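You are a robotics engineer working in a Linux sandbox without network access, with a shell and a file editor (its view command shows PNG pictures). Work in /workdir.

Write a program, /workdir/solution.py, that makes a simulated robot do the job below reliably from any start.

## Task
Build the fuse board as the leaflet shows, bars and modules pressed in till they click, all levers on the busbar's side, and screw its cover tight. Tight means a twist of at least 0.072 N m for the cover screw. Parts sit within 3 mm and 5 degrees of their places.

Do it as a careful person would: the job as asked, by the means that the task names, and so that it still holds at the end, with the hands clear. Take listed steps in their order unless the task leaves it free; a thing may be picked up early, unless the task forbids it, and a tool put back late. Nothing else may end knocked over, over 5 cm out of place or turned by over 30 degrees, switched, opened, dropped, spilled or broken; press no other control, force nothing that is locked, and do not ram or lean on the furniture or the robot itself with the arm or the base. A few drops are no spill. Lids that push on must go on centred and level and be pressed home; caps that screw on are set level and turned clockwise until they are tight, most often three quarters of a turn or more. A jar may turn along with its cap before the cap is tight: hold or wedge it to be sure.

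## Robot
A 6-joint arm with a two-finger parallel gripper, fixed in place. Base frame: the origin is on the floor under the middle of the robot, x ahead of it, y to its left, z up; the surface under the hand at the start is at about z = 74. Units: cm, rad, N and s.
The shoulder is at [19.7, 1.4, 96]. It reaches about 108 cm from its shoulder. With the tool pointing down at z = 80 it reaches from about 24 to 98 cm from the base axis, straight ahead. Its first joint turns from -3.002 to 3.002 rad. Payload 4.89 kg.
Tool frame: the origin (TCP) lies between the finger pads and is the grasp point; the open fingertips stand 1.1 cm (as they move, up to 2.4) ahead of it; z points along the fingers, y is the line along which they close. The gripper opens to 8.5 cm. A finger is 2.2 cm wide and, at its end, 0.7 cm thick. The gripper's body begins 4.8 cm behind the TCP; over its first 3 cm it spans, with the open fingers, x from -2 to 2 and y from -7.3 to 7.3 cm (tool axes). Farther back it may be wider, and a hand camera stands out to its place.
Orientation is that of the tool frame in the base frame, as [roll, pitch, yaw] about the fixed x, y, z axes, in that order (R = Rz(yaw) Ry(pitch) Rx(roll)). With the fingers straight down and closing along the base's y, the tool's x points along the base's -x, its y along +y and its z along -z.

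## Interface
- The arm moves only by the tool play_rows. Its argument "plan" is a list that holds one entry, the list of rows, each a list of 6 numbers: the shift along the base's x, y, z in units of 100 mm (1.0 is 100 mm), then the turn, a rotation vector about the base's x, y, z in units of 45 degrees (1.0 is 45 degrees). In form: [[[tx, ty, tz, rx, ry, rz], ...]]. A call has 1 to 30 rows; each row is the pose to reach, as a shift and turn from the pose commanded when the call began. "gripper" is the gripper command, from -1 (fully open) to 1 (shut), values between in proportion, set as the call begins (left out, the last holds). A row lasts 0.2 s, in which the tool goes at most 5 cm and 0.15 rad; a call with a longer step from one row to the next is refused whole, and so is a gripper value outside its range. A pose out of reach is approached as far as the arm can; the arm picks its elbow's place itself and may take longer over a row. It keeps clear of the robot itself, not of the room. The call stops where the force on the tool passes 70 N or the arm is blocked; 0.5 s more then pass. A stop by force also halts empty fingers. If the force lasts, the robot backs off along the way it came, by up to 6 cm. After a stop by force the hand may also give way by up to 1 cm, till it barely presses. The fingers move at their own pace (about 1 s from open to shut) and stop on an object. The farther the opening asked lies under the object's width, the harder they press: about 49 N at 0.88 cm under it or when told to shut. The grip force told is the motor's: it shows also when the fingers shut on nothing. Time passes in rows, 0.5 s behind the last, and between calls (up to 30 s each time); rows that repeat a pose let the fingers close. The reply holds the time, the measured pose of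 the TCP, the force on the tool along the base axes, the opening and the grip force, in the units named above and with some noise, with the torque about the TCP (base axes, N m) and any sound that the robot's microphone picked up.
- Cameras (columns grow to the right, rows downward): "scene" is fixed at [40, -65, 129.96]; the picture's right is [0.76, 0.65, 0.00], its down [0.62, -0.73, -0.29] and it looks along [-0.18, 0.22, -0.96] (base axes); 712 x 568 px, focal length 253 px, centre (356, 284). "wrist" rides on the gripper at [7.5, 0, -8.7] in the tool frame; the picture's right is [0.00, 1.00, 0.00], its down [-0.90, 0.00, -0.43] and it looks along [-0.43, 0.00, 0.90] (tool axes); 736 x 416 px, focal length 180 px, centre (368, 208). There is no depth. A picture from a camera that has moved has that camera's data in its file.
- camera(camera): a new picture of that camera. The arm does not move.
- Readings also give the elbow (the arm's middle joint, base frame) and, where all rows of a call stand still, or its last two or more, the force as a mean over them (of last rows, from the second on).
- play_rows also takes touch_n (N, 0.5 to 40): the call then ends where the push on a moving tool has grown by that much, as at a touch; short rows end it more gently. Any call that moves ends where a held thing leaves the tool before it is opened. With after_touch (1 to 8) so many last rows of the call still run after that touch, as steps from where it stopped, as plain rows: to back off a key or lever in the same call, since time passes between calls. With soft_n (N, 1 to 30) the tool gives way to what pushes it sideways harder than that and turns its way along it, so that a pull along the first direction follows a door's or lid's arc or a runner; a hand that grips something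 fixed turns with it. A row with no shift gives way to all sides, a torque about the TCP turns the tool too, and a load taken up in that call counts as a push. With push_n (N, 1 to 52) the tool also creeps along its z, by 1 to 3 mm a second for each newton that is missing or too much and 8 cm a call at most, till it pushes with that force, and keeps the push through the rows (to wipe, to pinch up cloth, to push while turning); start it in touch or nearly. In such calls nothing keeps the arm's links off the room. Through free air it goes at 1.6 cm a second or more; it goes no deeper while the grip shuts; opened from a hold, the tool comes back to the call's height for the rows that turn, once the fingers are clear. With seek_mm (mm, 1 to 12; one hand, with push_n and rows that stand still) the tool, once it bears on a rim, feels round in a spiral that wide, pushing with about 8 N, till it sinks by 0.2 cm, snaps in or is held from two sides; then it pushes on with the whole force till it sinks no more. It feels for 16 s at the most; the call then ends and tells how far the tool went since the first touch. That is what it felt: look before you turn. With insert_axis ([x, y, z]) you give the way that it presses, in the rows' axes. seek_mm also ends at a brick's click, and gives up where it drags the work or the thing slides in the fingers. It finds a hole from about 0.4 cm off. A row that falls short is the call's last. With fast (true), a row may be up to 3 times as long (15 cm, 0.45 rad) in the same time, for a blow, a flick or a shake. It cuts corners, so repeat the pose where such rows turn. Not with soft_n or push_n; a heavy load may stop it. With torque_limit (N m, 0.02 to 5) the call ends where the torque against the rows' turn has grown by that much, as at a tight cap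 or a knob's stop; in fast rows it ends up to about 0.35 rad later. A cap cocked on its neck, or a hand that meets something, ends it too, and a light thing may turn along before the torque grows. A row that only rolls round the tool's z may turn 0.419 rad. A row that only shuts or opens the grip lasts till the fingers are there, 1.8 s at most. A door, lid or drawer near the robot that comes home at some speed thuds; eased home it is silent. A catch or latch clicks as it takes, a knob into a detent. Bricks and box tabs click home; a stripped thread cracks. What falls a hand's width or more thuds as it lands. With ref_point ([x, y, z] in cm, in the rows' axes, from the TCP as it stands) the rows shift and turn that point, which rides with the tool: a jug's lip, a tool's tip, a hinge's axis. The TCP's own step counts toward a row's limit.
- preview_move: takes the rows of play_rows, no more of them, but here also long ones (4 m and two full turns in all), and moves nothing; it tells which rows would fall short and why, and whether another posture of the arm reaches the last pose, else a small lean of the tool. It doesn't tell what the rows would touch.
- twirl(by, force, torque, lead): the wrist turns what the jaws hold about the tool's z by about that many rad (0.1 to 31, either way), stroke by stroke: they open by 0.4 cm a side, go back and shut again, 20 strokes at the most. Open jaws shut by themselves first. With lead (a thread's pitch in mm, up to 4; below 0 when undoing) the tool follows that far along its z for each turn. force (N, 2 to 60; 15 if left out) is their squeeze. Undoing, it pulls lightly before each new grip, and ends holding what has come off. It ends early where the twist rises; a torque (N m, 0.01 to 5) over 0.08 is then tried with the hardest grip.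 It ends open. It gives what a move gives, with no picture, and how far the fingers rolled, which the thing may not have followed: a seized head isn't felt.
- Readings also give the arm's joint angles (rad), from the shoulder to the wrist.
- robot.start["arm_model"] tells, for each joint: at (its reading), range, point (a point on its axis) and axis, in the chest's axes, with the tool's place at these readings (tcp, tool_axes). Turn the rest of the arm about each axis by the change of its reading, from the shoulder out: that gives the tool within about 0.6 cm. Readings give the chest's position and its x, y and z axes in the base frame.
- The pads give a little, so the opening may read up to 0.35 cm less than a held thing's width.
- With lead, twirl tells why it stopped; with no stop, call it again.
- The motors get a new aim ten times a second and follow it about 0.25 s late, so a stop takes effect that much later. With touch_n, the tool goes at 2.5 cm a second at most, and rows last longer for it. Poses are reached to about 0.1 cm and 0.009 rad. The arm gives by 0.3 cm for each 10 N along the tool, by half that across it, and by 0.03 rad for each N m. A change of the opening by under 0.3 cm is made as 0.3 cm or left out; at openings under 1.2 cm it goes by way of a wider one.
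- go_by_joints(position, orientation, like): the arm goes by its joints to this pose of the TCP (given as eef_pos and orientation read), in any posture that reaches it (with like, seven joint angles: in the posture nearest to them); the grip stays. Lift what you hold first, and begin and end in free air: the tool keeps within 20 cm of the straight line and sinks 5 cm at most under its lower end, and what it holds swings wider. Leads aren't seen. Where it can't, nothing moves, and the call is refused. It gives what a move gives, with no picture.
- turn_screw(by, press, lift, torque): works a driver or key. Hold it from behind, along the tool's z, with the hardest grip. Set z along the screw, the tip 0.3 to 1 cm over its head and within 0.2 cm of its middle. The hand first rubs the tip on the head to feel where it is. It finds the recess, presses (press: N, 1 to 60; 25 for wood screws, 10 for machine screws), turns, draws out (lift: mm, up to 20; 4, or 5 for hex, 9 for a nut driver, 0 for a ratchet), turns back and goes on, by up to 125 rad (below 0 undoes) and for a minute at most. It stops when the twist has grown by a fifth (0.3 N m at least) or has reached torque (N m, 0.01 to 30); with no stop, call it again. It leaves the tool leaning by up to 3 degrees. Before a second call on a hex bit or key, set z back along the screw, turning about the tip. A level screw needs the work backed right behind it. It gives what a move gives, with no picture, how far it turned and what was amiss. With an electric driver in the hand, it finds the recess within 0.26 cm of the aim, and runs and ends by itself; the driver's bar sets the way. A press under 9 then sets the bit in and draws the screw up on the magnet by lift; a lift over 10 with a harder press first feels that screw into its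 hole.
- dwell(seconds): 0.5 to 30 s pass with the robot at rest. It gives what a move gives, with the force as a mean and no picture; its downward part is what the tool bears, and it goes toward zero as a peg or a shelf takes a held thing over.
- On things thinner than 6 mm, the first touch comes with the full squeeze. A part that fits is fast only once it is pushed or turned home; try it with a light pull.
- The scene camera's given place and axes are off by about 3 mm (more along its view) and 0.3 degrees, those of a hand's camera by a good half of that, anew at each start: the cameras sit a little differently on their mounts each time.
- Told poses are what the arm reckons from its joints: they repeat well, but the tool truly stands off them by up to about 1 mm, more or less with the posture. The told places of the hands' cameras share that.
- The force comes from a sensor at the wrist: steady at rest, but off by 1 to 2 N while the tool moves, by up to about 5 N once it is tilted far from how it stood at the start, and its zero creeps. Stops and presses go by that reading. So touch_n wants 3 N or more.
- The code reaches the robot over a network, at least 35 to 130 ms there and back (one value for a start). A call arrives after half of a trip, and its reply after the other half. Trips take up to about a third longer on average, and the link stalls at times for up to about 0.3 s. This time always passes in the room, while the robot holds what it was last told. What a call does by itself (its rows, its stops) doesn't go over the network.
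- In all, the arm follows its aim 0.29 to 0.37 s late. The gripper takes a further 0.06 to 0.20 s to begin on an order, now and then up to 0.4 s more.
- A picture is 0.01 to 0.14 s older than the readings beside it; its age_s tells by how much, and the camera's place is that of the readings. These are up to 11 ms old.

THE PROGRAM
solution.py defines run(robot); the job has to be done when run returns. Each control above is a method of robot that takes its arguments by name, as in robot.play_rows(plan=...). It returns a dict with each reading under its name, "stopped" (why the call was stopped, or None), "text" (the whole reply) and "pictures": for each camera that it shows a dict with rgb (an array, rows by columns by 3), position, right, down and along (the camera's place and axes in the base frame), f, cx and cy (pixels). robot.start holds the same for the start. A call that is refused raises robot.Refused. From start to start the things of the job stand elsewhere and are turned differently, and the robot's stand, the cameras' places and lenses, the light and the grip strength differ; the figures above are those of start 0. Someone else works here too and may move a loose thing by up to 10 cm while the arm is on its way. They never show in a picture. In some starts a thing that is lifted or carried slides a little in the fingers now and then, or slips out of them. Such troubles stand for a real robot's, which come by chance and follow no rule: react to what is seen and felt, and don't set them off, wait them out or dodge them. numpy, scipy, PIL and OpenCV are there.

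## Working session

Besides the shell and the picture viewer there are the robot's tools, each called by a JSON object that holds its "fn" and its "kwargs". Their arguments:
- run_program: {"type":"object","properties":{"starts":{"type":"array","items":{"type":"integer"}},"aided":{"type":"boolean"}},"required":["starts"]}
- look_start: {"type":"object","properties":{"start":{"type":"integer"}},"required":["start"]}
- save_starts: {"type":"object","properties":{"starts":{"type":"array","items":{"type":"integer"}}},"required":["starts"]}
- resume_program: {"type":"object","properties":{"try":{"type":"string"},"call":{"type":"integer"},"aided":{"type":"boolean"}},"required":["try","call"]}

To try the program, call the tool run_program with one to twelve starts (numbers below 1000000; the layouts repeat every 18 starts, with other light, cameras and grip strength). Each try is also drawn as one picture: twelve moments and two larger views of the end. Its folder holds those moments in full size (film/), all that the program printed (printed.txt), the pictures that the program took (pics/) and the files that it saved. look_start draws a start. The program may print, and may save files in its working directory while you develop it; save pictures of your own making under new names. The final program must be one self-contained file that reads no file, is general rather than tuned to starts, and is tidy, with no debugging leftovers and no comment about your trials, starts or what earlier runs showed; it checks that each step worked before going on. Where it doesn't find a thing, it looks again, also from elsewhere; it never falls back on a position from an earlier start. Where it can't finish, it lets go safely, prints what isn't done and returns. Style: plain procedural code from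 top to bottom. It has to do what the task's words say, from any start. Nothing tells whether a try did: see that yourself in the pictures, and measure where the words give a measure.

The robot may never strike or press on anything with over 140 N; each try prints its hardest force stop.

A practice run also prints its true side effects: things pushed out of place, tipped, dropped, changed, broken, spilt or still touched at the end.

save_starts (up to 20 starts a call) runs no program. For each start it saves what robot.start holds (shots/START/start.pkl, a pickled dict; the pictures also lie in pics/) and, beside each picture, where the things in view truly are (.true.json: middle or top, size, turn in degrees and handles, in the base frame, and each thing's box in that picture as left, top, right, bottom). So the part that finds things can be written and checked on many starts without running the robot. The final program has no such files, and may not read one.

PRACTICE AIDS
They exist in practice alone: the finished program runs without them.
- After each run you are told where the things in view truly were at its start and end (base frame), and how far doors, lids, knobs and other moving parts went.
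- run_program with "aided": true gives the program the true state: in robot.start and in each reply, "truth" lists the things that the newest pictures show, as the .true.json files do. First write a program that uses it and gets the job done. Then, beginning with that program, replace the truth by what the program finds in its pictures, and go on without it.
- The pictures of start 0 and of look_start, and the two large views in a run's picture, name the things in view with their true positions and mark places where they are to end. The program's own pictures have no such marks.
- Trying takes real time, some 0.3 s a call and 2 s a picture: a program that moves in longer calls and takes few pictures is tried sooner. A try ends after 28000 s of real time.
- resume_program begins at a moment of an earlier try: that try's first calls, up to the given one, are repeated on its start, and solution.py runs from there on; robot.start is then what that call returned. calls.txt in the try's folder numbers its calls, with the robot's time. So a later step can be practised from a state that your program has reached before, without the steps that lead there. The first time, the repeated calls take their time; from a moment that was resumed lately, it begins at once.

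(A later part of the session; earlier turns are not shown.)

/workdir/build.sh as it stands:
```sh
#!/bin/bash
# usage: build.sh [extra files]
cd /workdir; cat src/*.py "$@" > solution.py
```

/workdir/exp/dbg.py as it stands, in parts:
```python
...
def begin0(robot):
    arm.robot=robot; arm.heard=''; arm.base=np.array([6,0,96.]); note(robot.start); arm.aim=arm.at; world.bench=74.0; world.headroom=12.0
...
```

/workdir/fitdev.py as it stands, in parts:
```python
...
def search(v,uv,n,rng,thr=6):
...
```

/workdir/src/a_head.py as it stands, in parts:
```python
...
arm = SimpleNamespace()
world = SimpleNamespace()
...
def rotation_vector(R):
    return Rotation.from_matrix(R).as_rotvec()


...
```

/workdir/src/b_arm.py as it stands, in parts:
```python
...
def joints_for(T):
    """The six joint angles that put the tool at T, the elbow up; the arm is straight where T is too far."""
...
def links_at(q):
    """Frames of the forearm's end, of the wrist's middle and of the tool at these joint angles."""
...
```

{"fn": "run_program", "kwargs": {"starts": [23,27,28,29,30,31,32,33,34,35], "aided": true}}

```text
start 23: the program crashed; ended at 2 s after 2 calls; force stops 0; side effects: none; picture: runs/022_start23/film.png
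truly, at the start (base frame, cm): fuse board case middle [49.4, -51.2, 77.7], turned -135.0 degrees; cable entry middle [29.1, -62.4, 75.7], turned 167.0 degrees; cable entry middle [78.5, -8.6, 75.7], turned 147.0 degrees; fuse board cover middle [84.2, -29.0, 75.3], turned 36.0 degrees; earth bar middle [36.4, -81.3, 74.6], turned -38.0 degrees; neutral bar middle [24.4, -56.7, 74.6], turned 86.0 degrees; busbar middle [38.0, -40.8, 74.6], turned -144.0 degrees; main switch middle [8.5, -79.9, 75.8], turned 14.0 degrees; earth leakage switch middle [17.6, -91.2, 75.8], turned 177.0 degrees; orange lever breaker middle [18.3, -78.4, 77.9], turned -124.0 degrees; orange lever breaker middle [42.9, -73.1, 77.9], turned -163.0 degrees; blue lever breaker middle [26.2, -67.7, 77.9], turned -135.0 degrees; blue lever breaker middle [30.8, -96.2, 77.9], turned -111.0 degrees; green lever breaker middle [34.9, -90.9, 77.9], turned -111.0 degrees; green lever breaker middle [14.9, -65.6, 77.9], turned -124.0 degrees; blanking module middle [54.1, -25.5, 74.9], turned 33.0 degrees
truly, at the end (base frame, cm): fuse board case middle [49.4, -51.2, 77.7], turned -135.0 degrees; cable entry middle [29.1, -62.4, 75.7], turned 167.0 degrees; cable entry middle [78.5, -8.6, 75.7], turned 147.0 degrees; fuse board cover middle [84.2, -29.0, 75.3], turned 36.0 degrees; earth bar middle [36.4, -81.3, 74.6], turned -38.0 degrees; neutral bar middle [24.4, -56.7, 74.6], turned 86.0 degrees; busbar middle [38.0, -40.8, 74.6], turned -144.0 degrees; main switch middle [8.5, -79.9, 75.8], turned 14.0 degrees; earth leakage switch middle [17.6, -91.2, 75.8], turned 177.0 degrees; orange lever breaker middle [18.3, -78.4, 77.9], turned -124.0 degrees; orange lever breaker middle [42.9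, -73.1, 77.9], turned -163.0 degrees; blue lever breaker middle [26.2, -67.7, 77.9], turned -135.0 degrees; blue lever breaker middle [30.8, -96.2, 77.9], turned -111.0 degrees; green lever breaker middle [34.9, -90.9, 77.9], turned -111.0 degrees; green lever breaker middle [14.9, -65.6, 77.9], turned -124.0 degrees; blanking module middle [54.1, -25.5, 74.9], turned 33.0 degrees
t: 1.2
eef_pos: [-2.37, -60.41, 106.72]
orientation: [3.142, -0.002, 3.096]
contact_force: [-0.1, 0.3, 0.0]
torque: [-0.05, -0.02, 0.02]
gripper_width: 8.53
grip_force: 0.1
joint angles: [-1.93, 0.257, 0.0, 1.473, 1.73, 1.573, -1.883]
elbow: [2.9, -10.29, 137.09]
out of reach, approached as far as the arm can: row 2 (row 2: the arm would meet the robot's body; short by 0.9 cm and 0.035 rad)
joints allow a turn about the tool's z of: [4.887, -1.047]
chest position: [0.0, 0.03, 95.99]
chest axes: [[1.0, 0.0, 0.0], [0.0, 1.0, 0.0], [0.0, 0.0, 1.0]]
Traceback (most recent call last):
  File "solution.py", line 319, in run
    try: travel(T)
         ~~~~~~^^^
  File "solution.py", line 277, in travel
    raise Trouble("the arm was stopped on its way: " + str(arm.reply["stopped"] or "out of reach"))
<run_path>.Trouble: the arm was stopped on its way: out of reach

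During handling of the above exception, another exception occurred:

Traceback (most recent call last):
  File "solution.py", line 320, in run
    except Trouble: print(arm.reply['text']); travel(T)
                                              ~~~~~~^^^
  File "solution.py", line 277, in travel
    raise Trouble("the arm was stopped on its way: " + str(arm.reply["stopped"] or "out of reach"))
<run_path>.Trouble: the arm was stopped on its way: out of reach

start 27: the program ran to its end; ended at 73 s after 33 calls; force stops 0; side effects: none; picture: runs/022_start27/film.png
truly, at the start (base frame, cm): fuse board case middle [63.3, -44.6, 77.7], turned -138.0 degrees; cable entry middle [60.2, -26.4, 75.7], turned -112.0 degrees; cable entry middle [52.8, -23.8, 75.7], turned 43.0 degrees; fuse board cover middle [85.0, -21.8, 75.3], turned -129.0 degrees; earth bar middle [28.8, -47.6, 74.6], turned -24.0 degrees; neutral bar middle [40.1, -93.4, 74.6], turned 98.0 degrees; busbar middle [42.0, -38.0, 74.6], turned 86.0 degrees; main switch middle [14.9, -68.1, 75.8], turned 15.0 degrees; earth leakage switch middle [20.0, -55.0, 75.8], turned 124.0 degrees; orange lever breaker middle [29.3, -65.6, 77.9], turned -135.0 degrees; orange lever breaker middle [50.4, -61.0, 77.9], turned -139.0 degrees; blue lever breaker middle [35.3, -57.3, 77.9], turned -120.0 degrees; blue lever breaker middle [28.2, -70.9, 77.9], turned -129.0 degrees; green lever breaker middle [38.6, -73.1, 77.9], turned -114.0 degrees; green lever breaker middle [32.4, -61.8, 77.9], turned -137.0 degrees; blanking module middle [62.9, -7.2, 74.9], turned 98.0 degrees
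truly, at the end (base frame, cm): fuse board case middle [63.3, -44.6, 77.7], turned -138.0 degrees; cable entry middle [60.2, -26.4, 75.7], turned -112.0 degrees; cable entry middle [52.8, -23.8, 75.7], turned 43.0 degrees; fuse board cover middle [85.0, -21.8, 75.3], turned -129.0 degrees; earth bar middle [28.8, -47.6, 74.6], turned -24.0 degrees; neutral bar middle [40.1, -93.4, 74.6], turned 98.0 degrees; busbar middle [42.0, -38.0, 74.6], turned 86.0 degrees; main switch middle [14.9, -68.1, 75.8], turned 15.0 degrees; earth leakage switch middle [20.0, -55.0, 75.8], turned 124.0 degrees; orange lever breaker middle [29.3, -65.6, 77.9], turned -135.0 degrees; orange lever breaker middle [50.4, -61.0, 77.9], turned -139.0 degrees; blue lever breaker middle [35.3, -57.3, 77.9], turned -120.0 degrees; blue lever breaker middle [28.2, -70.9, 77.9], turned -129.0 degrees; green lever breaker middle [38.6, -73.1, 77.9], turned -114.0 degrees; green lever breaker middle [32.4, -61.8, 77.9], turned -137.0 degrees; blanking module middle [62.9, -7.2, 74.9], turned 98.0 degrees

start 28: the program ran to its end; ended at 66 s after 29 calls; force stops 0; side effects: none; picture: runs/022_start28/film.png
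truly, at the start (base frame, cm): fuse board case middle [60.8, -51.4, 77.7], turned -135.0 degrees; cable entry middle [47.9, -38.5, 75.7], turned 27.0 degrees; cable entry middle [62.3, -21.9, 75.7], turned -119.0 degrees; fuse board cover middle [88.6, -28.8, 75.3], turned -149.0 degrees; earth bar middle [32.5, -57.8, 74.6], turned -44.0 degrees; neutral bar middle [17.4, -80.5, 74.6], turned 101.0 degrees; busbar middle [40.0, -37.0, 74.6], turned 46.0 degrees; main switch middle [41.9, -62.4, 77.9], turned -147.0 degrees; earth leakage switch middle [49.4, -84.5, 75.8], turned 163.0 degrees; orange lever breaker middle [27.3, -75.7, 77.9], turned -143.0 degrees; orange lever breaker middle [49.7, -70.5, 77.9], turned -125.0 degrees; blue lever breaker middle [38.0, -66.8, 77.9], turned -140.0 degrees; blue lever breaker middle [27.5, -82.0, 77.9], turned -137.0 degrees; green lever breaker middle [42.1, -86.4, 77.9], turned -130.0 degrees; green lever breaker middle [28.2, -68.9, 77.9], turned -111.0 degrees; blanking module middle [56.4, -30.9, 74.9], turned -118.0 degrees
truly, at the end (base frame, cm): fuse board case middle [60.8, -51.4, 77.7], turned -135.0 degrees; cable entry middle [47.9, -38.5, 75.7], turned 27.0 degrees; cable entry middle [62.3, -21.9, 75.7], turned -119.0 degrees; fuse board cover middle [88.6, -28.8, 75.3], turned -149.0 degrees; earth bar middle [32.5, -57.8, 74.6], turned -44.0 degrees; neutral bar middle [17.4, -80.5, 74.6], turned 101.0 degrees; busbar middle [40.0, -37.0, 74.6], turned 46.0 degrees; main switch middle [41.9, -62.4, 77.9], turned -147.0 degrees; earth leakage switch middle [49.4, -84.5, 75.8], turned 163.0 degrees; orange lever breaker middle [27.3, -75.7, 77.9], turned -143.0 degrees; orange lever breaker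 middle [49.7, -70.5, 77.9], turned -125.0 degrees; blue lever breaker middle [38.0, -66.8, 77.9], turned -140.0 degrees; blue lever breaker middle [27.5, -82.0, 77.9], turned -137.0 degrees; green lever breaker middle [42.1, -86.4, 77.9], turned -130.0 degrees; green lever breaker middle [28.2, -68.9, 77.9], turned -111.0 degrees; blanking module middle [56.4, -30.9, 74.9], turned -118.0 degrees

start 29: the program ran to its end; ended at 75 s after 35 calls; force stops 0; side effects: none; picture: runs/022_start29/film.png
truly, at the start (base frame, cm): fuse board case middle [63.4, -35.5, 77.7], turned -135.0 degrees; cable entry middle [44.9, -30.2, 75.7], turned 119.0 degrees; cable entry middle [94.0, 8.0, 75.7], turned -126.0 degrees; fuse board cover middle [93.4, -17.3, 75.3], turned -143.0 degrees; earth bar middle [40.4, -38.5, 74.6], turned 127.0 degrees; neutral bar middle [33.8, -82.2, 74.6], turned 63.0 degrees; busbar middle [48.4, -49.5, 74.6], turned -63.0 degrees; main switch middle [23.6, -55.5, 75.8], turned -49.0 degrees; earth leakage switch middle [66.8, -57.2, 75.8], turned 117.0 degrees; orange lever breaker middle [34.1, -63.8, 77.9], turned -139.0 degrees; orange lever breaker middle [48.2, -61.2, 77.9], turned -107.0 degrees; blue lever breaker middle [37.6, -50.8, 77.9], turned -118.0 degrees; blue lever breaker middle [41.7, -73.9, 77.9], turned -136.0 degrees; green lever breaker middle [45.1, -68.8, 77.9], turned -157.0 degrees; green lever breaker middle [37.0, -57.9, 77.9], turned -137.0 degrees; blanking module middle [59.8, -15.9, 74.9], turned -124.0 degrees
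truly, at the end (base frame, cm): fuse board case middle [63.4, -35.5, 77.7], turned -135.0 degrees; cable entry middle [44.9, -30.2, 75.7], turned 119.0 degrees; cable entry middle [94.0, 8.0, 75.7], turned -126.0 degrees; fuse board cover middle [93.4, -17.3, 75.3], turned -143.0 degrees; earth bar middle [40.4, -38.5, 74.6], turned 127.0 degrees; neutral bar middle [33.8, -82.2, 74.6], turned 63.0 degrees; busbar middle [48.4, -49.5, 74.6], turned -63.0 degrees; main switch middle [23.6, -55.5, 75.8], turned -49.0 degrees; earth leakage switch middle [66.8, -57.2, 75.8], turned 117.0 degrees; orange lever breaker middle [34.1, -63.8, 77.9], turned -139.0 degrees; orange lever breaker middle [48.2, -61.2, 77.9], turned -107.0 degrees; blue lever breaker middle [37.6, -50.8, 77.9], turned -118.0 degrees; blue lever breaker middle [41.7, -73.9, 77.9], turned -136.0 degrees; green lever breaker middle [45.1, -68.8, 77.9], turned -157.0 degrees; green lever breaker middle [37.0, -57.9, 77.9], turned -137.0 degrees; blanking module middle [59.8, -15.9, 74.9], turned -124.0 degrees

start 30: the program ran to its end; ended at 65 s after 29 calls; force stops 0; side effects: none; picture: runs/022_start30/film.png
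truly, at the start (base frame, cm): fuse board case middle [65.4, -51.3, 77.7], turned 50.0 degrees; cable entry middle [35.5, -46.2, 75.7], turned -178.0 degrees; cable entry middle [64.9, -17.6, 75.7], turned 93.0 degrees; fuse board cover middle [89.6, -27.0, 75.3], turned 134.0 degrees; earth bar middle [22.2, -65.5, 74.6], turned -109.0 degrees; neutral bar middle [44.6, -92.0, 74.6], turned 159.0 degrees; busbar middle [49.5, -42.3, 74.6], turned -143.0 degrees; main switch middle [20.4, -79.7, 75.8], turned 45.0 degrees; earth leakage switch middle [29.3, -55.3, 75.8], turned -172.0 degrees; orange lever breaker middle [29.0, -73.4, 77.9], turned -126.0 degrees; orange lever breaker middle [55.5, -70.9, 77.9], turned -129.0 degrees; blue lever breaker middle [44.0, -70.1, 77.9], turned -147.0 degrees; blue lever breaker middle [50.9, -81.5, 77.9], turned -166.0 degrees; green lever breaker middle [39.6, -80.6, 77.9], turned -138.0 degrees; green lever breaker middle [31.5, -70.3, 77.9], turned -135.0 degrees; blanking module middle [59.3, -26.5, 74.9], turned 139.0 degrees
truly, at the end (base frame, cm): fuse board case middle [65.4, -51.3, 77.7], turned 50.0 degrees; cable entry middle [35.5, -46.2, 75.7], turned -178.0 degrees; cable entry middle [64.9, -17.6, 75.7], turned 93.0 degrees; fuse board cover middle [89.6, -27.0, 75.3], turned 134.0 degrees; earth bar middle [22.2, -65.5, 74.6], turned -109.0 degrees; neutral bar middle [44.6, -92.0, 74.6], turned 159.0 degrees; busbar middle [49.5, -42.3, 74.6], turned -143.0 degrees; main switch middle [20.4, -79.7, 75.8], turned 45.0 degrees; earth leakage switch middle [29.3, -55.3, 75.8], turned -172.0 degrees; orange lever breaker middle [29.0, -73.4, 77.9], turned -126.0 degrees; orange lever breaker middle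 [55.5, -70.9, 77.9], turned -129.0 degrees; blue lever breaker middle [44.0, -70.1, 77.9], turned -147.0 degrees; blue lever breaker middle [50.9, -81.5, 77.9], turned -166.0 degrees; green lever breaker middle [39.6, -80.6, 77.9], turned -138.0 degrees; green lever breaker middle [31.5, -70.3, 77.9], turned -135.0 degrees; blanking module middle [59.3, -26.5, 74.9], turned 139.0 degrees

start 31: the program ran to its end; ended at 68 s after 31 calls; force stops 0; side effects: none; picture: runs/022_start31/film.png
truly, at the start (base frame, cm): fuse board case middle [73.0, -11.0, 77.7], turned -42.0 degrees; cable entry middle [44.5, -16.8, 75.7], turned -26.0 degrees; cable entry middle [48.5, -10.7, 75.7], turned 22.0 degrees; fuse board cover middle [108.6, 9.0, 75.3], turned -140.0 degrees; earth bar middle [63.3, -28.1, 74.6], turned -11.0 degrees; neutral bar middle [32.1, -46.4, 74.6], turned -105.0 degrees; busbar middle [37.8, -13.7, 74.6], turned 43.0 degrees; main switch middle [53.7, -21.9, 75.8], turned 60.0 degrees; earth leakage switch middle [67.2, -56.8, 75.8], turned -114.0 degrees; orange lever breaker middle [31.7, -29.1, 77.9], turned -136.0 degrees; orange lever breaker middle [56.0, -35.3, 77.9], turned -157.0 degrees; blue lever breaker middle [41.2, -23.0, 77.9], turned -153.0 degrees; blue lever breaker middle [48.9, -45.5, 77.9], turned -136.0 degrees; green lever breaker middle [54.1, -41.2, 77.9], turned -129.0 degrees; green lever breaker middle [42.2, -34.8, 77.9], turned -144.0 degrees; blanking module middle [74.4, 14.1, 74.9], turned 50.0 degrees
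truly, at the end (base frame, cm): fuse board case middle [73.0, -11.0, 77.7], turned -42.0 degrees; cable entry middle [44.5, -16.8, 75.7], turned -26.0 degrees; cable entry middle [48.5, -10.7, 75.7], turned 22.0 degrees; fuse board cover middle [108.6, 9.0, 75.3], turned -140.0 degrees; earth bar middle [63.3, -28.1, 74.6], turned -11.0 degrees; neutral bar middle [32.1, -46.4, 74.6], turned -105.0 degrees; busbar middle [37.8, -13.7, 74.6], turned 43.0 degrees; main switch middle [53.7, -21.9, 75.8], turned 60.0 degrees; earth leakage switch middle [67.2, -56.8, 75.8], turned -114.0 degrees; orange lever breaker middle [31.7, -29.1, 77.9], turned -136.0 degrees; orange lever breaker middle [56.0, -35.3, 77.9], turned -157.0 degrees; blue lever breaker middle [41.2, -23.0, 77.9], turned -153.0 degrees; blue lever breaker middle [48.9, -45.5, 77.9], turned -136.0 degrees; green lever breaker middle [54.1, -41.2, 77.9], turned -129.0 degrees; green lever breaker middle [42.2, -34.8, 77.9], turned -144.0 degrees; blanking module middle [74.4, 14.1, 74.9], turned 50.0 degrees

start 32: the program ran to its end; ended at 69 s after 33 calls; force stops 0; side effects: none; picture: runs/022_start32/film.png
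truly, at the start (base frame, cm): fuse board case middle [65.4, -34.2, 77.7], turned 135.0 degrees; cable entry middle [35.1, -32.8, 75.7], turned 60.0 degrees; cable entry middle [61.3, -7.1, 75.7], turned -155.0 degrees; fuse board cover middle [87.6, -13.4, 75.3], turned -127.0 degrees; earth bar middle [50.0, -54.0, 74.6], turned -44.0 degrees; neutral bar middle [20.4, -68.5, 74.6], turned -151.0 degrees; busbar middle [41.8, -41.9, 74.6], turned 154.0 degrees; main switch middle [49.9, -69.5, 75.8], turned -52.0 degrees; earth leakage switch middle [28.0, -75.4, 75.8], turned -92.0 degrees; orange lever breaker middle [22.1, -48.8, 77.9], turned -114.0 degrees; orange lever breaker middle [56.8, -49.6, 77.9], turned -144.0 degrees; blue lever breaker middle [42.5, -53.3, 77.9], turned -147.0 degrees; blue lever breaker middle [43.4, -77.4, 77.9], turned -170.0 degrees; green lever breaker middle [39.1, -65.2, 77.9], turned -134.0 degrees; green lever breaker middle [32.3, -47.2, 77.9], turned -116.0 degrees; blanking module middle [55.1, -12.4, 77.5], turned -154.0 degrees
truly, at the end (base frame, cm): fuse board case middle [65.4, -34.2, 77.7], turned 135.0 degrees; cable entry middle [35.1, -32.8, 75.7], turned 60.0 degrees; cable entry middle [61.3, -7.1, 75.7], turned -155.0 degrees; fuse board cover middle [87.6, -13.4, 75.3], turned -127.0 degrees; earth bar middle [50.0, -54.0, 74.6], turned -44.0 degrees; neutral bar middle [20.4, -68.5, 74.6], turned -151.0 degrees; busbar middle [41.8, -41.9, 74.6], turned 154.0 degrees; main switch middle [49.9, -69.5, 75.8], turned -52.0 degrees; earth leakage switch middle [28.0, -75.4, 75.8], turned -92.0 degrees; orange lever breaker middle [22.1, -48.8, 77.9], turned -114.0 degrees; orange lever breaker middle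 [56.8, -49.6, 77.9], turned -144.0 degrees; blue lever breaker middle [42.5, -53.3, 77.9], turned -147.0 degrees; blue lever breaker middle [43.4, -77.4, 77.9], turned -170.0 degrees; green lever breaker middle [39.1, -65.2, 77.9], turned -134.0 degrees; green lever breaker middle [32.3, -47.2, 77.9], turned -116.0 degrees; blanking module middle [55.1, -12.4, 77.5], turned -154.0 degrees

start 33: the program ran to its end; ended at 79 s after 33 calls; force stops 0; side effects: none; picture: runs/022_start33/film.png
truly, at the start (base frame, cm): fuse board case middle [58.9, -32.7, 77.7], turned -133.0 degrees; cable entry middle [66.1, -0.4, 75.7], turned 133.0 degrees; cable entry middle [61.8, -2.8, 75.7], turned 10.0 degrees; fuse board cover middle [84.4, -18.0, 75.3], turned -43.0 degrees; earth bar middle [17.8, -58.3, 74.6], turned 47.0 degrees; neutral bar middle [19.6, -71.7, 74.6], turned -46.0 degrees; busbar middle [30.5, -39.5, 74.6], turned 51.0 degrees; main switch middle [42.3, -46.6, 75.8], turned -43.0 degrees; earth leakage switch middle [53.9, -70.6, 75.8], turned -149.0 degrees; orange lever breaker middle [28.7, -61.7, 77.9], turned -164.0 degrees; orange lever breaker middle [43.4, -58.7, 77.9], turned -147.0 degrees; blue lever breaker middle [36.1, -51.6, 77.9], turned -135.0 degrees; blue lever breaker middle [39.7, -75.4, 77.9], turned -116.0 degrees; green lever breaker middle [38.9, -61.9, 77.9], turned -120.0 degrees; green lever breaker middle [24.7, -52.1, 77.9], turned -171.0 degrees; blanking module middle [58.1, -8.7, 74.9], turned -95.0 degrees
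truly, at the end (base frame, cm): fuse board case middle [58.9, -32.7, 77.7], turned -133.0 degrees; cable entry middle [66.1, -0.4, 75.7], turned 133.0 degrees; cable entry middle [61.8, -2.8, 75.7], turned 10.0 degrees; fuse board cover middle [84.4, -18.0, 75.3], turned -43.0 degrees; earth bar middle [17.8, -58.3, 74.6], turned 47.0 degrees; neutral bar middle [19.6, -71.7, 74.6], turned -46.0 degrees; busbar middle [30.5, -39.5, 74.6], turned 51.0 degrees; main switch middle [42.3, -46.6, 75.8], turned -43.0 degrees; earth leakage switch middle [53.9, -70.6, 75.8], turned -149.0 degrees; orange lever breaker middle [28.7, -61.7, 77.9], turned -164.0 degrees; orange lever breaker middle [43.4, -58.7, 77.9], turned -147.0 degrees; blue lever breaker middle [36.1, -51.6, 77.9], turned -135.0 degrees; blue lever breaker middle [39.7, -75.4, 77.9], turned -116.0 degrees; green lever breaker middle [38.9, -61.9, 77.9], turned -120.0 degrees; green lever breaker middle [24.7, -52.1, 77.9], turned -171.0 degrees; blanking module middle [58.1, -8.7, 74.9], turned -95.0 degrees

start 34: the program crashed; ended at 3 s after 2 calls; force stops 0; side effects: none; picture: runs/022_start34/film.png
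truly, at the start (base frame, cm): fuse board case middle [53.5, -42.9, 77.7], turned 37.0 degrees; cable entry middle [29.2, -35.3, 75.7], turned 2.0 degrees; cable entry middle [61.7, -6.9, 75.7], turned -47.0 degrees; fuse board cover middle [81.0, -21.6, 75.3], turned -129.0 degrees; earth bar middle [14.4, -54.1, 74.6], turned 21.0 degrees; neutral bar middle [25.6, -48.8, 74.6], turned -24.0 degrees; busbar middle [37.2, -35.1, 74.6], turned 48.0 degrees; main switch middle [17.2, -77.6, 75.8], turned 81.0 degrees; earth leakage switch middle [45.0, -80.8, 75.8], turned -61.0 degrees; orange lever breaker middle [11.6, -63.1, 77.9], turned -123.0 degrees; orange lever breaker middle [36.4, -58.2, 77.9], turned -154.0 degrees; blue lever breaker middle [29.8, -62.0, 77.9], turned -140.0 degrees; blue lever breaker middle [31.9, -81.1, 77.9], turned -159.0 degrees; green lever breaker middle [41.7, -69.0, 77.9], turned -149.0 degrees; green lever breaker middle [26.8, -68.7, 77.9], turned -113.0 degrees; blanking module middle [56.6, -10.2, 74.9], turned -9.0 degrees
truly, at the end (base frame, cm): fuse board case middle [53.5, -42.9, 77.7], turned 37.0 degrees; cable entry middle [29.2, -35.3, 75.7], turned 2.0 degrees; cable entry middle [61.7, -6.9, 75.7], turned -47.0 degrees; fuse board cover middle [81.0, -21.6, 75.3], turned -129.0 degrees; earth bar middle [14.4, -54.1, 74.6], turned 21.0 degrees; neutral bar middle [25.6, -48.8, 74.6], turned -24.0 degrees; busbar middle [37.2, -35.1, 74.6], turned 48.0 degrees; main switch middle [17.2, -77.6, 75.8], turned 81.0 degrees; earth leakage switch middle [45.0, -80.8, 75.8], turned -61.0 degrees; orange lever breaker middle [11.6, -63.1, 77.9], turned -123.0 degrees; orange lever breaker middle [36.4, -58.2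, 77.9], turned -154.0 degrees; blue lever breaker middle [29.8, -62.0, 77.9], turned -140.0 degrees; blue lever breaker middle [31.9, -81.1, 77.9], turned -159.0 degrees; green lever breaker middle [41.7, -69.0, 77.9], turned -149.0 degrees; green lever breaker middle [26.8, -68.7, 77.9], turned -113.0 degrees; blanking module middle [56.6, -10.2, 74.9], turned -9.0 degrees
t: 1.4
eef_pos: [-1.92, -59.27, 100.87]
orientation: [3.14, -0.001, 3.026]
contact_force: [-0.3, 0.3, -0.3]
torque: [-0.06, -0.02, 0.0]
gripper_width: 8.52
grip_force: 0.1
joint angles: [-1.929, 0.262, 0.0, 1.62, 1.88, 1.573, -1.815]
elbow: [2.8, -10.59, 137.1]
out of reach, approached as far as the arm can: row 3 (row 3: the arm would meet the robot's body; short by 1.0 cm and 0.035 rad)
joints allow a turn about the tool's z of: [4.712, -1.222]
chest position: [-0.01, 0.0, 96.01]
chest axes: [[1.0, 0.0, 0.0], [0.0, 1.0, 0.0], [0.0, 0.0, 1.0]]
Traceback (most recent call last):
  File "solution.py", line 319, in run
    try: travel(T)
         ~~~~~~^^^
  File "solution.py", line 277, in travel
    raise Trouble("the arm was stopped on its way: " + str(arm.reply["stopped"] or "out of reach"))
<run_path>.Trouble: the arm was stopped on its way: out of reach

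During handling of the above exception, another exception occurred:

Traceback (most recent call last):
  File "solution.py", line 320, in run
    except Trouble: print(arm.reply['text']); travel(T)
                                              ~~~~~~^^^
  File "solution.py", line 277, in travel
    raise Trouble("the arm was stopped on its way: " + str(arm.reply["stopped"] or "out of reach"))
<run_path>.Trouble: the arm was stopped on its way: out of reach

start 35: the program ran to its end; ended at 78 s after 32 calls; force stops 0; side effects: none; picture: runs/022_start35/film.png
truly, at the start (base frame, cm): fuse board case middle [46.8, -48.1, 77.7], turned -129.0 degrees; cable entry middle [32.3, -32.2, 75.7], turned -46.0 degrees; cable entry middle [56.6, -11.4, 75.7], turned 126.0 degrees; fuse board cover middle [78.1, -24.9, 75.3], turned 44.0 degrees; earth bar middle [3.5, -64.3, 74.6], turned 54.0 degrees; neutral bar middle [18.9, -90.4, 74.6], turned -31.0 degrees; busbar middle [31.9, -40.8, 74.6], turned -135.0 degrees; main switch middle [31.4, -71.2, 75.8], turned -134.0 degrees; earth leakage switch middle [13.1, -57.4, 75.8], turned -160.0 degrees; orange lever breaker middle [15.7, -76.7, 77.9], turned -146.0 degrees; orange lever breaker middle [34.0, -63.1, 77.9], turned -150.0 degrees; blue lever breaker middle [23.5, -62.8, 77.9], turned -141.0 degrees; blue lever breaker middle [21.8, -76.6, 77.9], turned -138.0 degrees; green lever breaker middle [33.7, -84.3, 77.9], turned -106.0 degrees; green lever breaker middle [24.1, -56.4, 77.9], turned -124.0 degrees; blanking module middle [51.4, -22.0, 74.9], turned -143.0 degrees
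truly, at the end (base frame, cm): fuse board case middle [46.8, -48.1, 77.7], turned -129.0 degrees; cable entry middle [32.3, -32.2, 75.7], turned -46.0 degrees; cable entry middle [56.6, -11.4, 75.7], turned 126.0 degrees; fuse board cover middle [78.1, -24.9, 75.3], turned 44.0 degrees; earth bar middle [3.5, -64.3, 74.6], turned 54.0 degrees; neutral bar middle [18.9, -90.4, 74.6], turned -31.0 degrees; busbar middle [31.9, -40.8, 74.6], turned -135.0 degrees; main switch middle [31.4, -71.2, 75.8], turned -134.0 degrees; earth leakage switch middle [13.1, -57.4, 75.8], turned -160.0 degrees; orange lever breaker middle [15.7, -76.7, 77.9], turned -146.0 degrees; orange lever breaker middle [34.0, -63.1, 77.9], turned -150.0 degrees; blue lever breaker middle [23.5, -62.8, 77.9], turned -141.0 degrees; blue lever breaker middle [21.8, -76.6, 77.9], turned -138.0 degrees; green lever breaker middle [33.7, -84.3, 77.9], turned -106.0 degrees; green lever breaker middle [24.1, -56.4, 77.9], turned -124.0 degrees; blanking module middle [51.4, -22.0, 74.9], turned -143.0 degrees
```

```bash
cd /workdir; cat > exp/e16.py <<'E'
def rows_of(poses): return [np.r_[(T[:3, 3] - arm.aim[:3, 3]) / 10, rotation_vector(T[:3, :3] @ arm.aim[:3, :3].T) / (np.pi / 4)].tolist() for T in poses]
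def run(robot):
    begin0(robot); world.headroom=14
    q0=joints_for(arm.at)
    for q2,q3,a,q5 in [(0,2,0,1.57),(0.25,1.5,0,1.57),(0.5,1.9,0,1.57),(0.8,1.4,0,1.57),(1.1,0.8,0,1.57),(1.35,0.3,0,1.57),(0.9,2.2,-1,1.57),(0.2,2.6,-1,1.57),(0.8,1.6,0,0.6),(0.8,1.6,0,2.5)]:
      for sg in (-1,1):
        qa=np.array([-0.8,q2,q3,q2+q3-a,q5,0])
        qs=[q0+(qa-q0)*k/5 for k in range(1,6)]+[qa+[sg*0.08*k,0,0,0,0,0] for k in range(1,26)]
        r=robot.preview_move(plan=[rows_of([links_at(q)[2] for q in qs])])
        import re
        m=re.search(r'row (\d+)',r['text'])
        if q2==0: print(r.keys(),r['text'][:500])
        print((q2,q3,a,q5),sg, (qs[int(m.group(1))-1][0].round(2), r['text'][m.start():m.start()+70]) if m else 'ok')
E
./build.sh exp/dbg.py exp/e16.py
```

```text
(no output)
```

{"fn": "run_program", "kwargs": {"starts": [4], "aided": true}}

```text
start 4: the program ran to its end; ended at 2 s after 20 calls; force stops 0; side effects: none; picture: runs/023_start4/film.png
truly, at the start (base frame, cm): fuse board case middle [65.3, -38.3, 77.7], turned -134.0 degrees; cable entry middle [45.1, -35.2, 75.7], turned -117.0 degrees; cable entry middle [52.2, -23.3, 75.7], turned 178.0 degrees; fuse board cover middle [91.8, -19.6, 75.3], turned -138.0 degrees; earth bar middle [19.9, -64.3, 74.6], turned 5.0 degrees; neutral bar middle [55.7, -77.4, 74.6], turned -55.0 degrees; busbar middle [33.8, -48.7, 74.6], turned -159.0 degrees; main switch middle [52.5, -53.6, 77.9], turned 52.0 degrees; earth leakage switch middle [58.4, -67.5, 75.8], turned -57.0 degrees; orange lever breaker middle [29.8, -67.5, 77.9], turned -132.0 degrees; orange lever breaker middle [48.0, -58.6, 77.9], turned -134.0 degrees; blue lever breaker middle [41.2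, -58.2, 77.9], turned -132.0 degrees; blue lever breaker middle [36.8, -76.9, 77.9], turned -101.0 degrees; green lever breaker middle [45.3, -67.8, 77.9], turned -140.0 degrees; green lever breaker middle [34.3, -63.4, 77.9], turned -131.0 degrees; blanking module middle [58.2, -17.7, 74.9], turned -130.0 degrees
truly, at the end (base frame, cm): fuse board case middle [65.3, -38.3, 77.7], turned -134.0 degrees; cable entry middle [45.1, -35.2, 75.7], turned -117.0 degrees; cable entry middle [52.2, -23.3, 75.7], turned 178.0 degrees; fuse board cover middle [91.8, -19.6, 75.3], turned -138.0 degrees; earth bar middle [19.9, -64.3, 74.6], turned 5.0 degrees; neutral bar middle [55.7, -77.4, 74.6], turned -55.0 degrees; busbar middle [33.8, -48.7, 74.6], turned -159.0 degrees; main switch middle [52.5, -53.6, 77.9], turned 52.0 degrees; earth leakage switch middle [58.4, -67.5, 75.8], turned -57.0 degrees; orange lever breaker middle [29.8, -67.5, 77.9], turned -132.0 degrees; orange lever breaker middle [48.0, -58.6, 77.9], turned -134.0 degrees; blue lever breaker middle [41.2, -58.2, 77.9], turned -132.0 degrees; blue lever breaker middle [36.8, -76.9, 77.9], turned -101.0 degrees; green lever breaker middle [45.3, -67.8, 77.9], turned -140.0 degrees; green lever breaker middle [34.3, -63.4, 77.9], turned -131.0 degrees; blanking module middle [58.2, -17.7, 74.9], turned -130.0 degrees
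dict_keys(['stopped', 'text', 'would fall short', 'truth', 'pictures']) would fall short: row 21, 22, 23, 24, 25, 26, 27, 28, 29, 30 (row 21: the arm would meet the robot's body; short by 3.7 cm and 0.07 rad; another posture of the arm reaches the last pose)
(0, 2, 0, 1.57) -1 (np.float64(-2.08), 'row 21, 22, 23, 24, 25, 26, 27, 28, 29, 30 (row 21: the arm would meet')
dict_keys(['stopped', 'text', 'every row is in reach', 'truth', 'pictures']) every row is in reach
(0, 2, 0, 1.57) 1 ok
(0.25, 1.5, 0, 1.57) -1 (np.float64(-2.0), 'row 20, 21, 22, 23, 24, 25, 26, 27, 28, 29, 30 (row 20: the arm would ')
(0.25, 1.5, 0, 1.57) 1 ok
(0.5, 1.9, 0, 1.57) -1 (np.float64(-2.0), 'row 20, 21, 22, 23, 24, 25, 26, 27, 28, 29, 30 (row 20: the arm would ')
(0.5, 1.9, 0, 1.57) 1 ok
(0.8, 1.4, 0, 1.57) -1 (np.float64(-2.16), 'row 22, 23, 24, 25, 26, 27, 28, 29, 30 (row 22: the arm would meet the')
(0.8, 1.4, 0, 1.57) 1 ok
(1.1, 0.8, 0, 1.57) -1 (np.float64(-2.64), "row 28, 29, 30 (row 28: the arm would meet the robot's body; short by ")
(1.1, 0.8, 0, 1.57) 1 ok
(1.35, 0.3, 0, 1.57) -1 (np.float64(-2.64), "row 28, 29, 30 (row 28: the arm would meet the robot's body; short by ")
(1.35, 0.3, 0, 1.57) 1 ok
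(0.9, 2.2, -1, 1.57) -1 (np.float64(-2.64), "row 28, 29, 30 (row 28: the arm would meet the robot's body; short by ")
(0.9, 2.2, -1, 1.57) 1 ok
(0.2, 2.6, -1, 1.57) -1 (np.float64(-1.92), 'row 19, 20, 21, 22, 23, 24, 25, 26, 27, 28, 29, 30 (row 19: the arm wo')
(0.2, 2.6, -1, 1.57) 1 ok
(0.8, 1.6, 0, 0.6) -1 (np.float64(-2.16), 'row 22, 23, 24, 25, 26, 27, 28, 29, 30 (row 22: the arm would meet the')
(0.8, 1.6, 0, 0.6) 1 ok
(0.8, 1.6, 0, 2.5) -1 (np.float64(-2.16), 'row 22, 23, 24, 25, 26, 27, 28, 29, 30 (row 22: the arm would meet the')
(0.8, 1.6, 0, 2.5) 1 ok
```

```bash
cd /workdir && ls && cat build.sh && wc -l src/*.py exp/*.py *.py
```

```text
build.sh
crop.py
exp
f1.py
f2.py
f2m.py
f3.py
f4.py
fitdev.py
meas.py
pics
runs
shots
solution.py
src
start0
starts.txt
v
view.py
#!/bin/bash
# usage: build.sh [extra files]
cd /workdir; cat src/*.py "$@" > solution.py
  117 src/a_head.py
  162 src/b_arm.py
   24 exp/dbg.py
   19 exp/e1.py
   16 exp/e10.py
   10 exp/e11.py
    8 exp/e12.py
   19 exp/e13.py
   18 exp/e14.py
   21 exp/e15.py
   13 exp/e16.py
   23 exp/e2.py
   20 exp/e3.py
   27 exp/e4.py
   47 exp/e5.py
   27 exp/e6.py
    8 exp/e7.py
   25 exp/e8.py
   10 exp/e9.py
   72 exp/lib0.py
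   18 exp/lib1.py
    5 crop.py
   21 f1.py
   42 f2.py
   29 f2m.py
   17 f3.py
   17 f4.py
   81 fitdev.py
   26 meas.py
  316 solution.py
   11 view.py
 1269 total
```

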